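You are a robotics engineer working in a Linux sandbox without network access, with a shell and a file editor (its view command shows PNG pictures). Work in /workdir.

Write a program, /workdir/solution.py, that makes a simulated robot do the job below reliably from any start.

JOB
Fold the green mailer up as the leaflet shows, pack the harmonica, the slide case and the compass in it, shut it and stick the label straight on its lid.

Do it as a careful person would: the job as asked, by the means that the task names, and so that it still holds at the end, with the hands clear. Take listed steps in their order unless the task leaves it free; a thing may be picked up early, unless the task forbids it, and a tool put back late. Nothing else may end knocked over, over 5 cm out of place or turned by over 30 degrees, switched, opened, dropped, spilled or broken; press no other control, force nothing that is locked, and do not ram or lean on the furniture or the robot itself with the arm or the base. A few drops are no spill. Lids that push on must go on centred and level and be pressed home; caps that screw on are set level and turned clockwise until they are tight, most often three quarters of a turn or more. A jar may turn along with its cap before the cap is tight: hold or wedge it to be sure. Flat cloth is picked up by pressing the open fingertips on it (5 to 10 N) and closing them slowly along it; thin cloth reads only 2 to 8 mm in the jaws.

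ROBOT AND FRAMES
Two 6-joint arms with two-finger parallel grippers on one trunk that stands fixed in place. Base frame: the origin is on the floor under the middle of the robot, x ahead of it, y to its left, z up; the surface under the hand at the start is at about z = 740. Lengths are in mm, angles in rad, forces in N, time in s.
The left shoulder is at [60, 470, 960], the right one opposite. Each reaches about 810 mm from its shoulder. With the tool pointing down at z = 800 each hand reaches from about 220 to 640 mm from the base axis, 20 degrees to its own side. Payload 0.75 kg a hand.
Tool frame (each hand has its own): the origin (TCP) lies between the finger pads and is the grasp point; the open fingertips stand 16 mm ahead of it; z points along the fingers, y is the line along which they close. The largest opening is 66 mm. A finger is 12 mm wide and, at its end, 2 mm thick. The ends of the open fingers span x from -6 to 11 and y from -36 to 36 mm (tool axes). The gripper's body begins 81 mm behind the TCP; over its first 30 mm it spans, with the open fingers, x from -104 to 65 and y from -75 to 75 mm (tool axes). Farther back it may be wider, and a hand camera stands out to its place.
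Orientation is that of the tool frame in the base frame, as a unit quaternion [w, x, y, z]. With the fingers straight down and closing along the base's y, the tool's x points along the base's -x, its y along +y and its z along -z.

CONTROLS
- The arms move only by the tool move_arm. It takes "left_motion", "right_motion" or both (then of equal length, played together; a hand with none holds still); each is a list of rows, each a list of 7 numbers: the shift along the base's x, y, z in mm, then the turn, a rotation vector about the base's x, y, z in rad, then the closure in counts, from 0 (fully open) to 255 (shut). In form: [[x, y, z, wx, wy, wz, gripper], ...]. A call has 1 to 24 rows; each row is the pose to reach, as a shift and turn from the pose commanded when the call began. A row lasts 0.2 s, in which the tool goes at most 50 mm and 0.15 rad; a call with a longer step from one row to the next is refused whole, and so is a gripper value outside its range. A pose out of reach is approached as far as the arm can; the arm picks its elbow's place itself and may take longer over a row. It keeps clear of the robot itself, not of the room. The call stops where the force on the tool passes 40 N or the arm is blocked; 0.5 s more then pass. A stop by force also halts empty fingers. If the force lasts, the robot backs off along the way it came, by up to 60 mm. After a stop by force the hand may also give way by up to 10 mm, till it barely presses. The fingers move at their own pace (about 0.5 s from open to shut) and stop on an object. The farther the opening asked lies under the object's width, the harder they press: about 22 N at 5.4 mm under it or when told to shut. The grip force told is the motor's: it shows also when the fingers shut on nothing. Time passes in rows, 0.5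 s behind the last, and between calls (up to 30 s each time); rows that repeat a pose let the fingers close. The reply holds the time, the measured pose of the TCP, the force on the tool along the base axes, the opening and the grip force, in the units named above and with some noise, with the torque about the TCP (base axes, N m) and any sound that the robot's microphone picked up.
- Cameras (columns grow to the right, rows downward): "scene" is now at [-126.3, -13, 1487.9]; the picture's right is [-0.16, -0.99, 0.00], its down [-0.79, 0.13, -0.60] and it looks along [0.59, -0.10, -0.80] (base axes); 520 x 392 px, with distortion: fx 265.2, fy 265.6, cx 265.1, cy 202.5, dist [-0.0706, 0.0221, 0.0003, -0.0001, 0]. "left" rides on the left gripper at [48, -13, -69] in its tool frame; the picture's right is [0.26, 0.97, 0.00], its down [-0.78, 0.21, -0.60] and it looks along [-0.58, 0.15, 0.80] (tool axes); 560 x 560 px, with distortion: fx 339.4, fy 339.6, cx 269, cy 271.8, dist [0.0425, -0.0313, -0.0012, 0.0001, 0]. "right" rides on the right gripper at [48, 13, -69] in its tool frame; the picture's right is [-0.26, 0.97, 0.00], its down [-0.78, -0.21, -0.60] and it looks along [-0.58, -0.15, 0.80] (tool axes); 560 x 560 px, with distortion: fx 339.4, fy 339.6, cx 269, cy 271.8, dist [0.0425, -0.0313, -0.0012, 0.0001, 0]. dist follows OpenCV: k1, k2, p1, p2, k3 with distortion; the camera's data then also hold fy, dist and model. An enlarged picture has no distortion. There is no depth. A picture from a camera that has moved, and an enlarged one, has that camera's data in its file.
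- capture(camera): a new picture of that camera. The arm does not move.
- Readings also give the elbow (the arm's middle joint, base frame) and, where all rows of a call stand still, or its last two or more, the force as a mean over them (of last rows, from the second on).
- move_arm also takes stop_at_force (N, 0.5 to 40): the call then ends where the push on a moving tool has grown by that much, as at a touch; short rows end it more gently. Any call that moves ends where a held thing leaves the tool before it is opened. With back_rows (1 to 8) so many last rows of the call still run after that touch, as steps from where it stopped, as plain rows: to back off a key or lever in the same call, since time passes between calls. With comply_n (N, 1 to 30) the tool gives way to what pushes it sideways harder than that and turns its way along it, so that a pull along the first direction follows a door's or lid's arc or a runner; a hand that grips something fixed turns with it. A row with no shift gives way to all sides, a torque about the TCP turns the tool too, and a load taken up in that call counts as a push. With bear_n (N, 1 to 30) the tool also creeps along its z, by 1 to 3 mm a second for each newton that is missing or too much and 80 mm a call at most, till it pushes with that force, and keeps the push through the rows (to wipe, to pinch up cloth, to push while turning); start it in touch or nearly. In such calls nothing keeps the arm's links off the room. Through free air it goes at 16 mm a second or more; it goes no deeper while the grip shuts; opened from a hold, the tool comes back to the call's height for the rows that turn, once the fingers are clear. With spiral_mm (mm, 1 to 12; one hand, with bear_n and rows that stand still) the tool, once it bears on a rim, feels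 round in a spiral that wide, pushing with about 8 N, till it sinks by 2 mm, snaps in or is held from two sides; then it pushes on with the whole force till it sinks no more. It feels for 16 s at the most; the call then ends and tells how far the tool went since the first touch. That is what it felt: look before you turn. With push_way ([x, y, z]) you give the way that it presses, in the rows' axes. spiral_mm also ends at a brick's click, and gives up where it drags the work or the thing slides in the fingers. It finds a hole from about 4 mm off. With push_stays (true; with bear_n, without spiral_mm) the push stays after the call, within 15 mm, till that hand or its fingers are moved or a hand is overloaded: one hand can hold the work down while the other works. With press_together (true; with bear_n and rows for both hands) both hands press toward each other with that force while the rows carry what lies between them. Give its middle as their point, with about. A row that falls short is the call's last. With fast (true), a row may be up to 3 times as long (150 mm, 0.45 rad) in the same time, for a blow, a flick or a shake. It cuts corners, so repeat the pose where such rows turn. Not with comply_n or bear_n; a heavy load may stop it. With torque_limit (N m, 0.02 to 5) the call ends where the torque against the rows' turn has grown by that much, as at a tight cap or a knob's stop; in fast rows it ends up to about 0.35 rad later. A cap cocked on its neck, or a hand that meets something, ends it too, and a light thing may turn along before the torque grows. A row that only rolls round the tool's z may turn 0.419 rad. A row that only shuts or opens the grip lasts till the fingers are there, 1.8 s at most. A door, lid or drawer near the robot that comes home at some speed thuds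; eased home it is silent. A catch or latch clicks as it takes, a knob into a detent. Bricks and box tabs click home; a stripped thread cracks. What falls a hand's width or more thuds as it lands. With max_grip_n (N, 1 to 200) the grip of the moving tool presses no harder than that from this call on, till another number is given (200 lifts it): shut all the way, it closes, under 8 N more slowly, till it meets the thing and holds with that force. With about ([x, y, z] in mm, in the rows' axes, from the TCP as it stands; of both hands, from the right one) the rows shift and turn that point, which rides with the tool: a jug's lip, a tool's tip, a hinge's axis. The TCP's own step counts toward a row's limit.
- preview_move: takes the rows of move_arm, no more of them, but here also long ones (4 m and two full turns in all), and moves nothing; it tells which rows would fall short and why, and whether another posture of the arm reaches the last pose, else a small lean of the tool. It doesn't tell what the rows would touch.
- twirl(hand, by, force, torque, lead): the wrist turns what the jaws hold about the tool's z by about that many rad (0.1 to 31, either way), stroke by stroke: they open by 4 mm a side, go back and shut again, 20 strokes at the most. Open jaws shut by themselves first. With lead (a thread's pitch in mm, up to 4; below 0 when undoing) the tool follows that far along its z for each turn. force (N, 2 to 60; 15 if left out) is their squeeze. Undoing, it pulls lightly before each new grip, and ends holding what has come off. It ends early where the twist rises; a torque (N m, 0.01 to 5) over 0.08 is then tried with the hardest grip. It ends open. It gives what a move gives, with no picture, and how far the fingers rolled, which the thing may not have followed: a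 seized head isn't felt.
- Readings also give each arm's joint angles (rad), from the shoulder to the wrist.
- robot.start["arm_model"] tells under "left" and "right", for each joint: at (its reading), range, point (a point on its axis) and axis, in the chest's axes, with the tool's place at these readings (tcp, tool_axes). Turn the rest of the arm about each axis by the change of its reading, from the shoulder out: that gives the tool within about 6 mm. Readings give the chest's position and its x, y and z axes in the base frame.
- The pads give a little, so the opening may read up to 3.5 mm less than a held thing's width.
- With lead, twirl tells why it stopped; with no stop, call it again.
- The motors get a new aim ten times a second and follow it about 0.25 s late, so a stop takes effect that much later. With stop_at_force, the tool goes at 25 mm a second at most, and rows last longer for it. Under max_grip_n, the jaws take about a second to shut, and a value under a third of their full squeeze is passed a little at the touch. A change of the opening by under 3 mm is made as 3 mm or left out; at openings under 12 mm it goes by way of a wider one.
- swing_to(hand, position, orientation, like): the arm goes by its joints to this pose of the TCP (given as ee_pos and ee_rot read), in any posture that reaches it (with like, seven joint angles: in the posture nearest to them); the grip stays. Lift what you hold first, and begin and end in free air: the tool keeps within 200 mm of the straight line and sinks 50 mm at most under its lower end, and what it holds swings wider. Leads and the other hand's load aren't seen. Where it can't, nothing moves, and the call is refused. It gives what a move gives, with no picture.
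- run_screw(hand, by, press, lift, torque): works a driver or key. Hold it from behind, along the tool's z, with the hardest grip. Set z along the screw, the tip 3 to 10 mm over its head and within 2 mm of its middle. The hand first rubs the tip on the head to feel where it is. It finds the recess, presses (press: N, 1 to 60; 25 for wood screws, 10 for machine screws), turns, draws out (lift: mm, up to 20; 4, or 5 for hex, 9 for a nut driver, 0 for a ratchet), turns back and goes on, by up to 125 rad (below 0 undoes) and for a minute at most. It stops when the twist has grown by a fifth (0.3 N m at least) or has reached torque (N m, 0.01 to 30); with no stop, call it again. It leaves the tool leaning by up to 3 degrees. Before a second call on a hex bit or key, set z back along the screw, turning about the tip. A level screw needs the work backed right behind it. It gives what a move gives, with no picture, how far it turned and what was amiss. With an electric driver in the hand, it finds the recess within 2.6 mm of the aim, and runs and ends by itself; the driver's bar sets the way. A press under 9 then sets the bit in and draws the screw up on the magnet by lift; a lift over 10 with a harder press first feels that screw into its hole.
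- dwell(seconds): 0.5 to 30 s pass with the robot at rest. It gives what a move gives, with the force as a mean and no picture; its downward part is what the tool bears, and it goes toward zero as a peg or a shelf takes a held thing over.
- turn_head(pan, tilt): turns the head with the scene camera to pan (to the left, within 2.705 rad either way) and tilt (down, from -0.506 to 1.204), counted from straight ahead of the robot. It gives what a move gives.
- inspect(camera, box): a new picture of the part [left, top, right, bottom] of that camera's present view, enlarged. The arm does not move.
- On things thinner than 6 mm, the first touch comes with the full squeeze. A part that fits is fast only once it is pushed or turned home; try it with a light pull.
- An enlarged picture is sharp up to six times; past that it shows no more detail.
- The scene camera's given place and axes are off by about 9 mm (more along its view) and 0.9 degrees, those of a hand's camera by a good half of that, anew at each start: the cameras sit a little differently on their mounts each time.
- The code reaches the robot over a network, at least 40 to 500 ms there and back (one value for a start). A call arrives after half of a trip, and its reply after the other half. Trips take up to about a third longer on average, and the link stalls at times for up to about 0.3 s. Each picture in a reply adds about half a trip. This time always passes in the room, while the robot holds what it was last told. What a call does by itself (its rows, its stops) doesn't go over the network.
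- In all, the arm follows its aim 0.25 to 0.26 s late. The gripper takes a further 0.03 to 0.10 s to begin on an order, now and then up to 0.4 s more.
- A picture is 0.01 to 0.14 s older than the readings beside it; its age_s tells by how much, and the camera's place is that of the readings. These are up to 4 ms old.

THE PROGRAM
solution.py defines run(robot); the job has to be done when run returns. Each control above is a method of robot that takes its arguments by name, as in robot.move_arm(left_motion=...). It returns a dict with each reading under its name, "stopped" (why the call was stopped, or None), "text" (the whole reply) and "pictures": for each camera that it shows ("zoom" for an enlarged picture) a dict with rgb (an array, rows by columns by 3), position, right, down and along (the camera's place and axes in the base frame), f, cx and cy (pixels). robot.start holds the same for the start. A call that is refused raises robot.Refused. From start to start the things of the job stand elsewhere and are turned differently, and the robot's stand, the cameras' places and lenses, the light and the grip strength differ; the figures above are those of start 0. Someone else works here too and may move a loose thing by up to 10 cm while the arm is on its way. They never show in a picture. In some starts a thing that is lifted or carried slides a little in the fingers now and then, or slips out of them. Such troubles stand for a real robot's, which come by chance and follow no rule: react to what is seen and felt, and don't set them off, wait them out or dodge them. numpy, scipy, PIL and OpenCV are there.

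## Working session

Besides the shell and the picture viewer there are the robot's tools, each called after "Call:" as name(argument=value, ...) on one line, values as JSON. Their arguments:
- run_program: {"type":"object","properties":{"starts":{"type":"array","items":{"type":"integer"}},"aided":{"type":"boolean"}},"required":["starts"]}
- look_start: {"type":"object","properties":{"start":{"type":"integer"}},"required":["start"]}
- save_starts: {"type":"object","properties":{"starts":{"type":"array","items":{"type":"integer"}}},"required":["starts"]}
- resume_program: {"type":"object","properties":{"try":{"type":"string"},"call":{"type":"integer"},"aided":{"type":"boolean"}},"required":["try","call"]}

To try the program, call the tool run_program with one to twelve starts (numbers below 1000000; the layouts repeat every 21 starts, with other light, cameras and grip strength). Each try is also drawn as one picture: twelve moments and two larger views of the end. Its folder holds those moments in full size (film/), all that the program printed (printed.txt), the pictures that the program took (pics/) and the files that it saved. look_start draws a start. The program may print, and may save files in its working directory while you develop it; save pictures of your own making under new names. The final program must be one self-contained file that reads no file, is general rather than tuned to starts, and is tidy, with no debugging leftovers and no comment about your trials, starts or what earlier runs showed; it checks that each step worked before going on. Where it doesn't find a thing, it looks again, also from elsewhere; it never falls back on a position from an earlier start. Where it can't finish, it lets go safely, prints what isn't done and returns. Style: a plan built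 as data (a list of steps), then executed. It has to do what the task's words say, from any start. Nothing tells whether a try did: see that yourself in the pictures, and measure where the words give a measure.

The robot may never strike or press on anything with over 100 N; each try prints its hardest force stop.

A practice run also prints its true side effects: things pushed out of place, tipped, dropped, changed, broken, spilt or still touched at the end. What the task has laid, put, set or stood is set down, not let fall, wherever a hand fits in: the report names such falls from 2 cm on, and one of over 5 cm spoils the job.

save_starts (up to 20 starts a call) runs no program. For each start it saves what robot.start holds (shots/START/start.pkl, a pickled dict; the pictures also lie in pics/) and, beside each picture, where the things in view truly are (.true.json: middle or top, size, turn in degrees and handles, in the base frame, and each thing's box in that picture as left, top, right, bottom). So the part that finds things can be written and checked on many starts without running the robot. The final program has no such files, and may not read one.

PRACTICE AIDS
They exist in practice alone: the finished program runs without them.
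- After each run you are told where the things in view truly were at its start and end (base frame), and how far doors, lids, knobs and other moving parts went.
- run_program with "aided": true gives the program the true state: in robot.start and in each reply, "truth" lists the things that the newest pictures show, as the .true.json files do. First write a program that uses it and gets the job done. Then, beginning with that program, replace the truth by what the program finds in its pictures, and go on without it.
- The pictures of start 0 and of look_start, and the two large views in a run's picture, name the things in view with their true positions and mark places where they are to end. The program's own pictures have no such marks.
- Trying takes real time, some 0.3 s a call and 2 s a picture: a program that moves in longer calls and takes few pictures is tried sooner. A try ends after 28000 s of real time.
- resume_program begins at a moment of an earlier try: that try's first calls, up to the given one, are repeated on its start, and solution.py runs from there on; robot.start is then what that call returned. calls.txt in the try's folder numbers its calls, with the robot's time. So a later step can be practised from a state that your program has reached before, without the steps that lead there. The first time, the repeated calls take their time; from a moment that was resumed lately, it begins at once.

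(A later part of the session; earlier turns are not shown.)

```bash
cd /workdir; wc -l src/*
```

```text
   91 src/00_head.py
  102 src/10_mailer.py
  357 src/20_arms.py
  162 src/30_vision.py
   94 src/35_calibration.py
  139 src/40_things.py
  139 src/50_job.py
   54 src/55_survey.py
  127 src/60_handling.py
  203 src/65_walls.py
  142 src/70_sides.py
  103 src/75_packing.py
   86 src/80_lid.py
  103 src/85_label.py
   64 src/90_plan.py
 1966 total
```

```bash
cd /workdir; cat src/00_head.py src/10_mailer.py src/20_arms.py
```

```text
"""Fold the green mailer, pack it, shut it and label it.

The job is the list PLAN at the end of this file. Lengths are in mm, forces in N; angles are in
degrees, except joint angles and the yaw of a pose (rad). A pose is (x, y, yaw) on the table.
The mailer's frame has its origin under the middle of its floor, x to the right, y towards the
lid and z up. Hand targets are poses of the fingertips.
"""
import re
from collections import namedtuple
from itertools import product

import cv2
import numpy as np
from scipy.ndimage import map_coordinates
from scipy.optimize import least_squares
from scipy.sparse.csgraph import dijkstra
from scipy.spatial import cKDTree
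from scipy.spatial.transform import Rotation

TABLE = 740.0
UP = np.array([0, 0, 1.0])
NO_POINTS = np.zeros((0, 3))
LEFT, RIGHT = -1, 1
HAND = {LEFT: "left", RIGHT: "right"}


class Failed(Exception):
    """A step did not have its effect."""


def demand(condition, complaint):
    if not condition:
        raise Failed(complaint)


# ---------------------------------------------------------------- rotations and frames

def unit(v):
    return np.asarray(v, float) / np.linalg.norm(v)


def spin(vector):
    """The rotation matrix of a rotation vector."""
    return cv2.Rodrigues(np.array(vector, float))[0]


def turn_between(start, end):
    return Rotation.from_matrix(end @ start.T).as_rotvec()


def rot_x(degrees):
    return spin([np.radians(degrees), 0, 0])


def rot_y(degrees):
    return spin([0, np.radians(degrees), 0])


def rot_z(degrees):
    return spin([0, 0, np.radians(degrees)])


def cos_sin(degrees):
    return np.cos(np.radians(degrees)), np.sin(np.radians(degrees))


def tool_axes(fingers, jaws):
    """The orientation whose fingers point one way and close along another."""
    z = unit(fingers)
    y = unit(np.asarray(jaws, float) - z * np.dot(jaws, z))
    return np.c_[np.cross(y, z), y, z]


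def frame(pose):
    return spin([0, 0, pose[2]]), np.array([pose[0], pose[1], TABLE])


def to_world(pose, points):
    rot, origin = frame(pose)
    return np.asarray(points, float) @ rot.T + origin


def to_local(pose, points):
    rot, origin = frame(pose)
    return (np.asarray(points, float) - origin) @ rot


def lattice(xs, ys, zs):
    return np.stack(np.meshgrid(xs, ys, zs, indexing="ij"), -1).reshape(-1, 3).astype(float)


# ---------------------------------------------------------------- the mailer as a hinged model

CARD = 2.8
Panel = namedtuple("Panel", "parent hinge outward outline")


def part(side, name):
    return HAND[side] + " " + name


def make_panels():
    def square(x0, x1, y0, y1):
        return [(x0, y0), (x1, y0), (x1, y1), (x0, y1)]

    flap = [(83, 224.5), (83, 254), (81, 263.5), (76, 271), (68.5, 276), (59, 278)]
    ear = [(95, 60.5), (148, 61), (148, 97.8), (122.5, 111.8), (95, 113.8)]
    wing = [(87, 118), (96, 118.5), (105, 123.5), (126, 147.5), (137, 164), (137, 201.5), (87, 219)]
    panels = {
        "floor": Panel(None, None, None, square(-98, 98, -56.5, 56.5)),
        "front": Panel("floor", (0, -56.5), (0, -1), square(-96, 96, -115.3, -56.5)),
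        "back": Panel("floor", (0, 56.5), (0, 1), square(-96, 96, 56.5, 115)),
        "lid": Panel("back", (0, 115), (0, 1), square(-88, 88, 115, 224.5)),
        "flap": Panel("lid", (0, 224.5), (0, 1), flap + [(-x, y) for x, y in flap[::-1]]),
    }
    for s in HAND:
        for name, parent, hinge, outline in (
                ("front ear", "front", 95, [(x, -y) for x, y in ear]),
                ("back ear", "back", 95, ear),
                ("outer", "floor", 98.2, square(98.2, 156.2, -58, 58)),
                ("rim", part(s, "outer"), 156.2, square(156.2, 163, -54, 54)),
                ("inner", part(s, "rim"), 163, [(163, -54), (220.5, -51), (220.5, 51), (163, 54)]),
                ("wing", "lid", 87, wing)):
            panels[part(s, name)] = Panel(parent, (s * hinge, 0), (s, 0), [(s * x, y) for x, y in outline])
    return {name: p._replace(outline=np.array(p.outline, float)) for name, p in panels.items()}


PANELS = make_panels()
FOLDS = [name.replace("inner", "roll") for name in PANELS if not name.endswith(("floor", "rim"))]


def borders(outline):
    """The corners, next corners and outward normals of a convex outline."""
    ends = np.roll(outline, -1, 0)
    normals = (ends - outline)[:, ::-1] * [1, -1] / np.linalg.norm(ends - outline, axis=1)[:, None]
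    return outline, ends, normals * np.sign((outline[0] - outline.mean(0)) @ normals[0])


def within(outline, points):
    corners, _, normals = borders(outline)
    return (points[:, :2] @ normals.T - (corners * normals).sum(1)).max(1) < 0


def cut_edges(outline):
    """Short pieces (start, end, outward normal) of an outline where no other panel joins it."""
    pieces = []
    for a, b, normal in zip(*borders(outline)):
        stops = np.linspace(a, b, int(np.linalg.norm(b - a) / 8) + 2)
        pieces += [(p, q, normal) for p, q in zip(stops, stops[1:])]
    pieces = np.array(pieces)
    beyond = (pieces[:, 0] + pieces[:, 1]) / 2 + 1.5 * pieces[:, 2]
    return pieces[~np.any([within(p.outline, beyond) for p in PANELS.values()], 0)]


def at_height(points, z):
    return np.concatenate([points, np.full(points.shape[:-1] + (1,), z)], -1)


def fill(outline):
    low, high = outline.min(0) + .5, outline.max(0) - .5
    points = lattice(*[np.linspace(a, b, int((b - a) / 11) + 2) for a, b in zip(low, high)], [CARD / 2])
    return np.vstack([points[within(outline, points)], at_height(outline, CARD / 2)])


CUTS = {name: cut_edges(p.outline) for name, p in PANELS.items()}
FILLS = {name: fill(p.outline) for name, p in PANELS.items()}


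def fold_frames(folds):
    """Each panel's (rotation, shift) in the mailer's frame. A side's 'roll' is its rim's and
    its inner wall's folds together."""
    frames = {"floor": (np.eye(3), np.zeros(3))}
    for name, panel in list(PANELS.items())[1:]:
        rolled = name.endswith(("rim", "inner"))
        angle = folds.get(name.split()[0] + " roll", 0) / 2 if rolled else folds.get(name, 0)
        rot = spin(np.radians(angle) * np.array([panel.outward[1], -panel.outward[0], 0]))
        hinge = np.array([*panel.hinge, CARD / 2])
        outer_rot, shift = frames[panel.parent]
        frames[name] = outer_rot @ rot, outer_rot @ (hinge - rot @ hinge) + shift
    return frames


def on_panel(folds, name, x, y, off=0):
    """Where the point (x, y) of the flat blank lies, off its middle plane towards the inside."""
    rot, shift = fold_frames(folds)[name]
    return rot @ [x, y, CARD / 2 + off] + shift


def card_points(pose, folds):
    return to_world(pose, np.vstack([FILLS[name] @ rot.T + shift
                                     for name, (rot, shift) in fold_frames(folds).items()]))


# ---------------------------------------------------------------- the arms

TIP = np.array([2.5, 0, 16.0])
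LINKS = np.array([[0, 0, 0], [59.55, 0, 300], [0, 0, 200], [0, 0, 100], [0, 0, 104.7], [0, 0, 95]])
JOINT_ENDS = np.array([[-3.05, -1.815, .035, -3.05, -1.83, -3.05], [3.05, 1.222, 3.1, 3.05, 2.199, 3.05]])
JOINT_STIFFNESS = np.array([100, 265, 227, 60, 210, 60.0])
DOWN = np.diag([-1.0, 1, -1])
OPEN = 66
Order = namedtuple("Order", "tcp axes width")


class Aim(namedtuple("Aim", "tip axes width force", defaults=(None, (0, 0, 0)))):
    """A pose of the fingertips, the opening (None keeps it) and the force to push with."""

    def shifted(self, by):
        return self._replace(tip=np.add(self.tip, by))

    def backed(self, by):
        return self.shifted(-by * self.axes[:, 2])

    def opened(self, width):
        return self._replace(width=width)

    def pushing(self, force):
        return self._replace(force=np.multiply(force, 1.0))

    def mirrored(self, side):
        flip = np.array([side, 1, 1])
        return Aim(flip * self.tip, flip[:, None] * self.axes * [1, side, 1], self.width, flip * self.force)

    def based(self, pose, side):
        """In the base frame, an aim that is written for the right hand in the frame of this pose.
        The left hand works in its mirror image."""
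        rot, aim = frame(pose)[0], self.mirrored(side)
        return Aim(to_world(pose, aim.tip), rot @ aim.axes, aim.width, rot @ aim.force)

    def seen_from(self, pose, side):
        rot = frame(pose)[0]
        return Aim(to_local(pose, self.tip), rot.T @ self.axes, self.width, rot.T @ self.force).mirrored(side)


def shoulder(side):
    return np.array([60, -470 * side, 960.0])


def forward(side, joints):
    """TCP, tool axes, and each joint's point and axis. The joints may be a stack of postures."""
    rot, point, pivots, axes = np.eye(3), shoulder(side) + 0 * joints[..., :3], [], []
    for k, link in enumerate(LINKS):
        axis = np.array([0, 0, side] if k in (0, 3, 5) else [0, 1, 0])
        rot = rot @ Rotation.from_rotvec(joints[..., k, None] * axis).as_matrix()
        pivots.append(point)
        axes.append(rot @ axis)
        point = point + rot @ link
    return point, rot, np.stack(pivots, -2), np.stack(axes, -2)


def postures(side, aim):
    """The joints that reach an aim, with the wrist bent down and with it bent up."""
    wrist = aim.tip - aim.axes @ (TIP + [0, 0, 200]) - shoulder(side)
    upper, fore = np.hypot(59.55, 300), 300
    bend = (wrist @ wrist - upper ** 2 - fore ** 2) / (2 * upper * fore)
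    if bend > 1:
        raise Failed("a place is out of reach")
    bend, crank, swivel = np.arccos(bend), np.arctan2(59.55, 300), np.arctan2(wrist[1], wrist[0])
    lift = (np.arctan2(np.hypot(*wrist[:2]), wrist[2])
            - np.arctan2(fore * np.sin(bend), upper + fore * np.cos(bend)))
    forearm = spin([0, 0, swivel]) @ spin([0, lift + bend, 0])
    a, b, c = Rotation.from_matrix(forearm.T @ aim.axes).as_euler("ZYZ")
    return [np.array([swivel, lift - crank, bend + crank, *angles]) * [side, 1, 1, side, 1, side]
            for angles in ((a, b, c), (a - np.copysign(np.pi, a), -b, c - np.copysign(np.pi, c)))]


def freedom(side, aims, bent_up=False):
    """How many degrees the joints keep from their ends and from a straight wrist along these aims."""
    try:
        joints = np.unwrap([postures(side, aim)[bent_up] for aim in aims], axis=0)
    except Failed:
        return -90
    return np.degrees(min((joints - JOINT_ENDS[0]).min(), (JOINT_ENDS[1] - joints).min(),
                          abs(joints[:, 4]).min(), joints[:, 2].min() - .45))


def joint_lag(side, joints, heading):
    """How far weight and friction leave the joints off their command when they head that way."""
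    _, axes, pivots, joint_axes = forward(side, joints)
    centres = np.vstack([.3 * pivots[1] + .7 * pivots[2], (pivots[2:5] + pivots[3:]) / 2,
                         pivots[5] + axes @ [-12, 0, -5]])
    weights = np.outer([.79, .32, .41, .115, .85], -9.81e-3 * UP)
    upper, fore = (joint_axes[k] @ np.cross(centres[k - 1:] - pivots[k], weights[k - 1:]).sum(0) for k in (1, 2))
    sag = np.array([0, .07 + .145 * upper, .1 * fore, 0, .05, 0])
    friction = np.array([.13, .145 * upper - .09, .55, .15, .25, .2])
    return np.radians(sag - friction * heading)


def tip_slopes(side, joints):
    """How the fingertips shift with each joint, a row each."""
    tcp, axes, pivots, joint_axes = forward(side, joints)
    return np.cross(joint_axes, tcp + axes @ TIP - pivots)


class Arm:
    """One arm: its readings, the errors in them, and what it was last told."""

    def __init__(self, side, reading):
        self.side = side
        self.errors = np.zeros(12)  # six joint offsets, then the turn and the shift of the camera's mount
        self.read(reading)
        self.rest()

    @property
    def offsets(self):
        return self.errors[:6]

    def read(self, reading):
        name = HAND[self.side]
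        self.joints = np.delete(reading[name + "_joint angles"], 2)
        self.tcp, self.width = np.array(reading[name + "_ee_pos"]), reading[name + "_width"]
        self.squeeze = reading[name + "_grasp_force"]

    def true_aim(self):
        tcp, axes = forward(self.side, self.joints + self.offsets)[:2]
        return Aim(self.tcp + tcp - forward(self.side, self.joints)[0] + axes @ TIP, axes, self.width)

    def rest(self):
        self.aim = self.true_aim()
        self.planned, self.heading, self.trim = self.joints, np.zeros(6), np.zeros(6)
        self.order = self.command(self.width)

    def command(self, width):
        joints = self.planned - joint_lag(self.side, self.planned, self.heading) + self.trim
        return Order(*forward(self.side, joints)[:2], width)

    def head_for(self, aim):
        """The command under which the soft joints bring the fingertips to the aim and push there."""
        joints = min(postures(self.side, aim), key=lambda q: abs(q - self.planned).sum()) - self.offsets
        joints += tip_slopes(self.side, joints) @ aim.force / 1000 / JOINT_STIFFNESS
        self.heading = np.clip(self.heading + (joints - self.planned) / np.radians(.08), -1, 1)
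        self.aim, self.planned, self.trim = aim, joints, .9 * self.trim
        return self.command(aim.width)

    def correct(self, error):
        """The command that takes this error out of the fingertips' place."""
        slopes = tip_slopes(self.side, self.joints)[:3]
        for k, change in enumerate(-np.linalg.solve(slopes @ slopes.T + 400 * np.eye(3), slopes @ error)):
            if abs(change) * np.linalg.norm(slopes[k]) < .4:
                continue
            goes_on = self.heading[k] * np.sign(change) > .9
            self.trim[k] = change + (self.trim[k] if goes_on else self.joints[k] - self.planned[k])
            self.heading[k] = np.sign(change)
        return self.command(self.aim.width)


def between(start, end, share):
    """The aim or command part of the way from one to another."""
    return type(start)(*[spin(share * turn_between(a, b)) @ a if np.ndim(a) == 2 else a + share * np.subtract(b, a)
                         for a, b in zip(start, end)])


def in_rows(start, ends, step, turn):
    """Rows that lead all hands through the ends, in steps of at most that length, turn and 3 N."""
    rows = []
    for end in ends:
        sizes = [np.linalg.norm(turn_between(start[s].axes, e.axes)) / turn for s, e in end.items()]
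        sizes += [np.linalg.norm(np.subtract(a, b)) / most for s in end
                  for a, b, most in zip(start[s][::3], end[s][::3], (step, 3))]
        count = max(1, int(np.ceil(max(sizes) - 1e-6)))
        rows += [{s: between(start[s], end[s], (k + 1) / count) for s in end} for k in range(count)]
        start = end
    return rows


class Rig:
    """Both arms, moved by aims in the base frame."""

    def __init__(self, robot):
        self.robot = robot
        self.arms = {side: Arm(side, robot.start) for side in HAND}
        self.hold_still()

    def read(self, reply):
        for arm in self.arms.values():
            arm.read(reply)
        return reply

    def wait(self, seconds):
        self.read(self.robot.dwell(seconds=seconds))

    def set_order(self, arm):
        x, y, z, w = Rotation.from_matrix(arm.order.axes).as_quat()
        return self.read(self.robot.swing_to(hand=HAND[arm.side], position=arm.order.tcp.tolist(),
                                             orientation=np.array([w, x, y, z]).tolist(),
                                             like=np.insert(arm.planned, 2, 0).tolist()))

    def hold_still(self):
        """Command both hands to where they stand, which gives rows a known origin again."""
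        for arm in self.arms.values():
            width = arm.order.width
            arm.rest()
            arm.aim, arm.order = arm.aim.opened(width), arm.order._replace(width=width)
            try:
                self.set_order(arm)
            except self.robot.Refused:
                arm.order = Order(*forward(arm.side, arm.joints)[:2], width)

    def swing(self, side, joints):
        """Go by the joints, through free air, to these true joint angles; by rows where that is refused."""
        arm = self.arms[side]
        arm.planned, arm.trim = joints - arm.offsets, np.zeros(6)
        arm.heading = np.sign(arm.planned - arm.joints)
        tcp, axes = forward(side, joints)[:2]
        before = arm.order
        arm.aim, arm.order = Aim(tcp + axes @ TIP, axes, before.width), arm.command(before.width)
        try:
            stopped = self.set_order(arm)["stopped"]
        except self.robot.Refused:
            goal, arm.order, stopped = arm.order, before, None
            self.play([{side: goal}])
        if stopped:
            self.hold_still()
            raise Failed(stopped)

    def send(self, rows, options):
        motions = {HAND[side] + "_motion": [
            [*(row[side].tcp - arm.order.tcp).tolist(), *turn_between(arm.order.axes, row[side].axes).tolist(),
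             int(round(255 * (1 - np.clip(row[side].width / OPEN, 0, 1))))] for row in rows]
            for side, arm in self.arms.items() if side in rows[0]}
        reply = self.read(self.robot.move_arm(**motions, **options))
        for side, order in rows[-1].items():
            self.arms[side].order = order
        return reply

    def play(self, rows, **options):
        """Send rows of commands and return the replies' text. Card that slides off a finger stops
        a call; the rows then go on."""
        said, stops = "", 0
        while rows:
            orders = {side: arm.order for side, arm in self.arms.items()}
            rows = in_rows(orders, rows, 46, .125)
            far = [k for k, row in enumerate(rows)
                   if any(np.linalg.norm(turn_between(orders[s].axes, row[s].axes)) > 1.3 for s in row)]
            count = min(24, len(rows), *far)
            reply = self.send(rows[:count], options)
            said += reply["text"]
            short = re.search(r"short by ([\d.]+) mm", reply["text"])
            if reply["stopped"] or short:
                plans = {side: dict(vars(arm)) for side, arm in self.arms.items()}
                self.hold_still()
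                stops += 1
                harmless = "left the tool" in reply["stopped"] if reply["stopped"] else float(short[1]) < 5
                if stops > 6 or not harmless:
                    raise Failed(reply["stopped"] or "a place is out of reach")
                for side, arm in self.arms.items():
                    vars(arm).update({key: plans[side][key] for key in ("aim", "planned", "heading", "trim")})
                if reply["stopped"]:
                    count = int(re.search(r"row (\d+)", reply["stopped"])[1]) - 1
                rows = [{**orders, **row} for row in rows]
            rows = rows[count:]
        return said

    def move(self, ways, step=25, turn=.11, hold=0, **options):
        """Lead hands along equally long lists of aims, at step mm and turn rad a row at most."""
        start = {side: self.arms[side].aim for side in ways}
        ends, last = [], start
        for aims in zip(*ways.values()):
            last = {s: a.opened(last[s].width if a.width is None else a.width) for s, a in zip(ways, aims)}
            ends.append(last)
        rows = in_rows(start, ends + ends[-1:] * hold, step, turn)
        orders = [{s: self.arms[s].head_for(aim) for s, aim in row.items()} for row in rows]
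        return self.play(orders, **options)

    def settle(self, side):
        """Bring the fingertips close to their aim in free air."""
        arm = self.arms[side]
        for _ in range(3):
            error = arm.true_aim().tip - arm.aim.tip
            if np.linalg.norm(error) < 1.8:
                break
            self.play([{side: arm.correct(.7 * error)}])


# ---------------------------------------------------------------- ways through free air

HAND_BALLS = np.array([(0, y, -93, 21) for y in range(-60, 61, 20)] + [(0, 0, z, 38) for z in range(-225, -120, 25)]
                      + [(-108, 0, -117, 29), (-85, 0, -117, 29), (-50, 0, -122, 20), (49, 0, -78, 25)])
FINGER_BALLS = np.array([(2.5, 1, 11, 7), (2, 4, -2, 11), (1, 9, -20, 18), (0, 15, -45, 25), (0, 17, -68, 24)])
ROOMY = 25


def hand_balls(width):
    """Balls (x, y, z, radius) in the tool frame that cover a hand."""
    finger = FINGER_BALLS + [0, width / 2, 0, 0]
    return np.vstack([HAND_BALLS, finger, finger * [1, -1, 1, 1]])


def arm_balls(side, joints, width, load=()):
    """Centres and radii of balls that cover an arm and its load in a stack of postures."""
    tcp, axes, pivots, _ = forward(side, joints)
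    balls = np.vstack([hand_balls(width), *load])
    shares = np.linspace(0, .85, 7)[:, None]
    forearm = pivots[:, None, 2] * (1 - shares) + pivots[:, None, 4] * shares
    return (np.hstack([tcp[:, None] + balls[:, :3] @ axes.transpose(0, 2, 1), forearm]),
            np.r_[balls[:, 3], np.full(len(shares), 40)])


def free_room(tree, points):
    """How far points are from the obstacles in the tree and from the robot's trunk."""
    return np.minimum(tree.query(points, distance_upper_bound=80)[0],
                      np.maximum(points[..., 0] - 168, points[..., 2] - 873))


class Router:
    """Finds joint postures that lead one arm clear of the table, the things, the trunk and the other arm."""

    def __init__(self, rig, side, obstacles, load=()):
        self.side, self.arm, self.load = side, rig.arms[side], load
        other = rig.arms[-side]
        centres, self.other_radii = arm_balls(-side, (other.joints + other.offsets)[None], other.width)
        self.other, self.tree = centres[0], cKDTree(obstacles)

    def room(self, joints):
        centres, radii = arm_balls(self.side, joints, self.arm.width, self.load)
        gaps = [free_room(self.tree, centres), centres[..., 2] - TABLE,
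                (np.linalg.norm(centres[:, :, None] - self.other, axis=-1) - self.other_radii).min(-1)]
        return (np.min(gaps, 0) - radii).min(1)

    def leg_cost(self, start, end):
        length = np.linalg.norm((end - start) * [1, 1, 1, .4, .5, .3])
        room = self.room(np.linspace(start, end, int(length / .03) + 2))
        return .1 + length + (np.maximum(0, ROOMY - room) ** 2).sum() / 400 + 30 * (room.min() < 0)

    def stops_near(self, joints):
        tcp, axes = forward(self.side, joints)[:2]
        aim, out = Aim(tcp + axes @ TIP, axes), np.array([0, -self.side, 0])
        for by in (70 * UP, 150 * UP, -80 * axes[:, 2], 60 * UP + 120 * out, 140 * UP + 200 * out):
            if freedom(self.side, [aim.shifted(by)], bool(joints[4] < 0)) > 2:
                yield postures(self.side, aim.shifted(by))[bool(joints[4] < 0)]

    def route(self, goal):
        start = self.arm.joints + self.arm.offsets
        if self.room(np.linspace(start, goal, 40)).min() > ROOMY:
            return [start, goal]
        stops = [start, goal, *self.stops_near(start), *self.stops_near(goal), postures(self.side, home(self.side))[0]]
        costs = np.zeros((len(stops), len(stops)))
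        for i, j in zip(*np.triu_indices(len(stops), 1)):
            costs[i, j] = self.leg_cost(stops[i], stops[j])
        before = dijkstra(costs, directed=False, indices=1, return_predecessors=True)[1]
        way = [0]
        while way[-1] != 1:
            way.append(before[way[-1]])
        return [stops[k] for k in way]


def home(side):
    return Aim(np.array([280, -430.0 * side, 1000]), DOWN)
```

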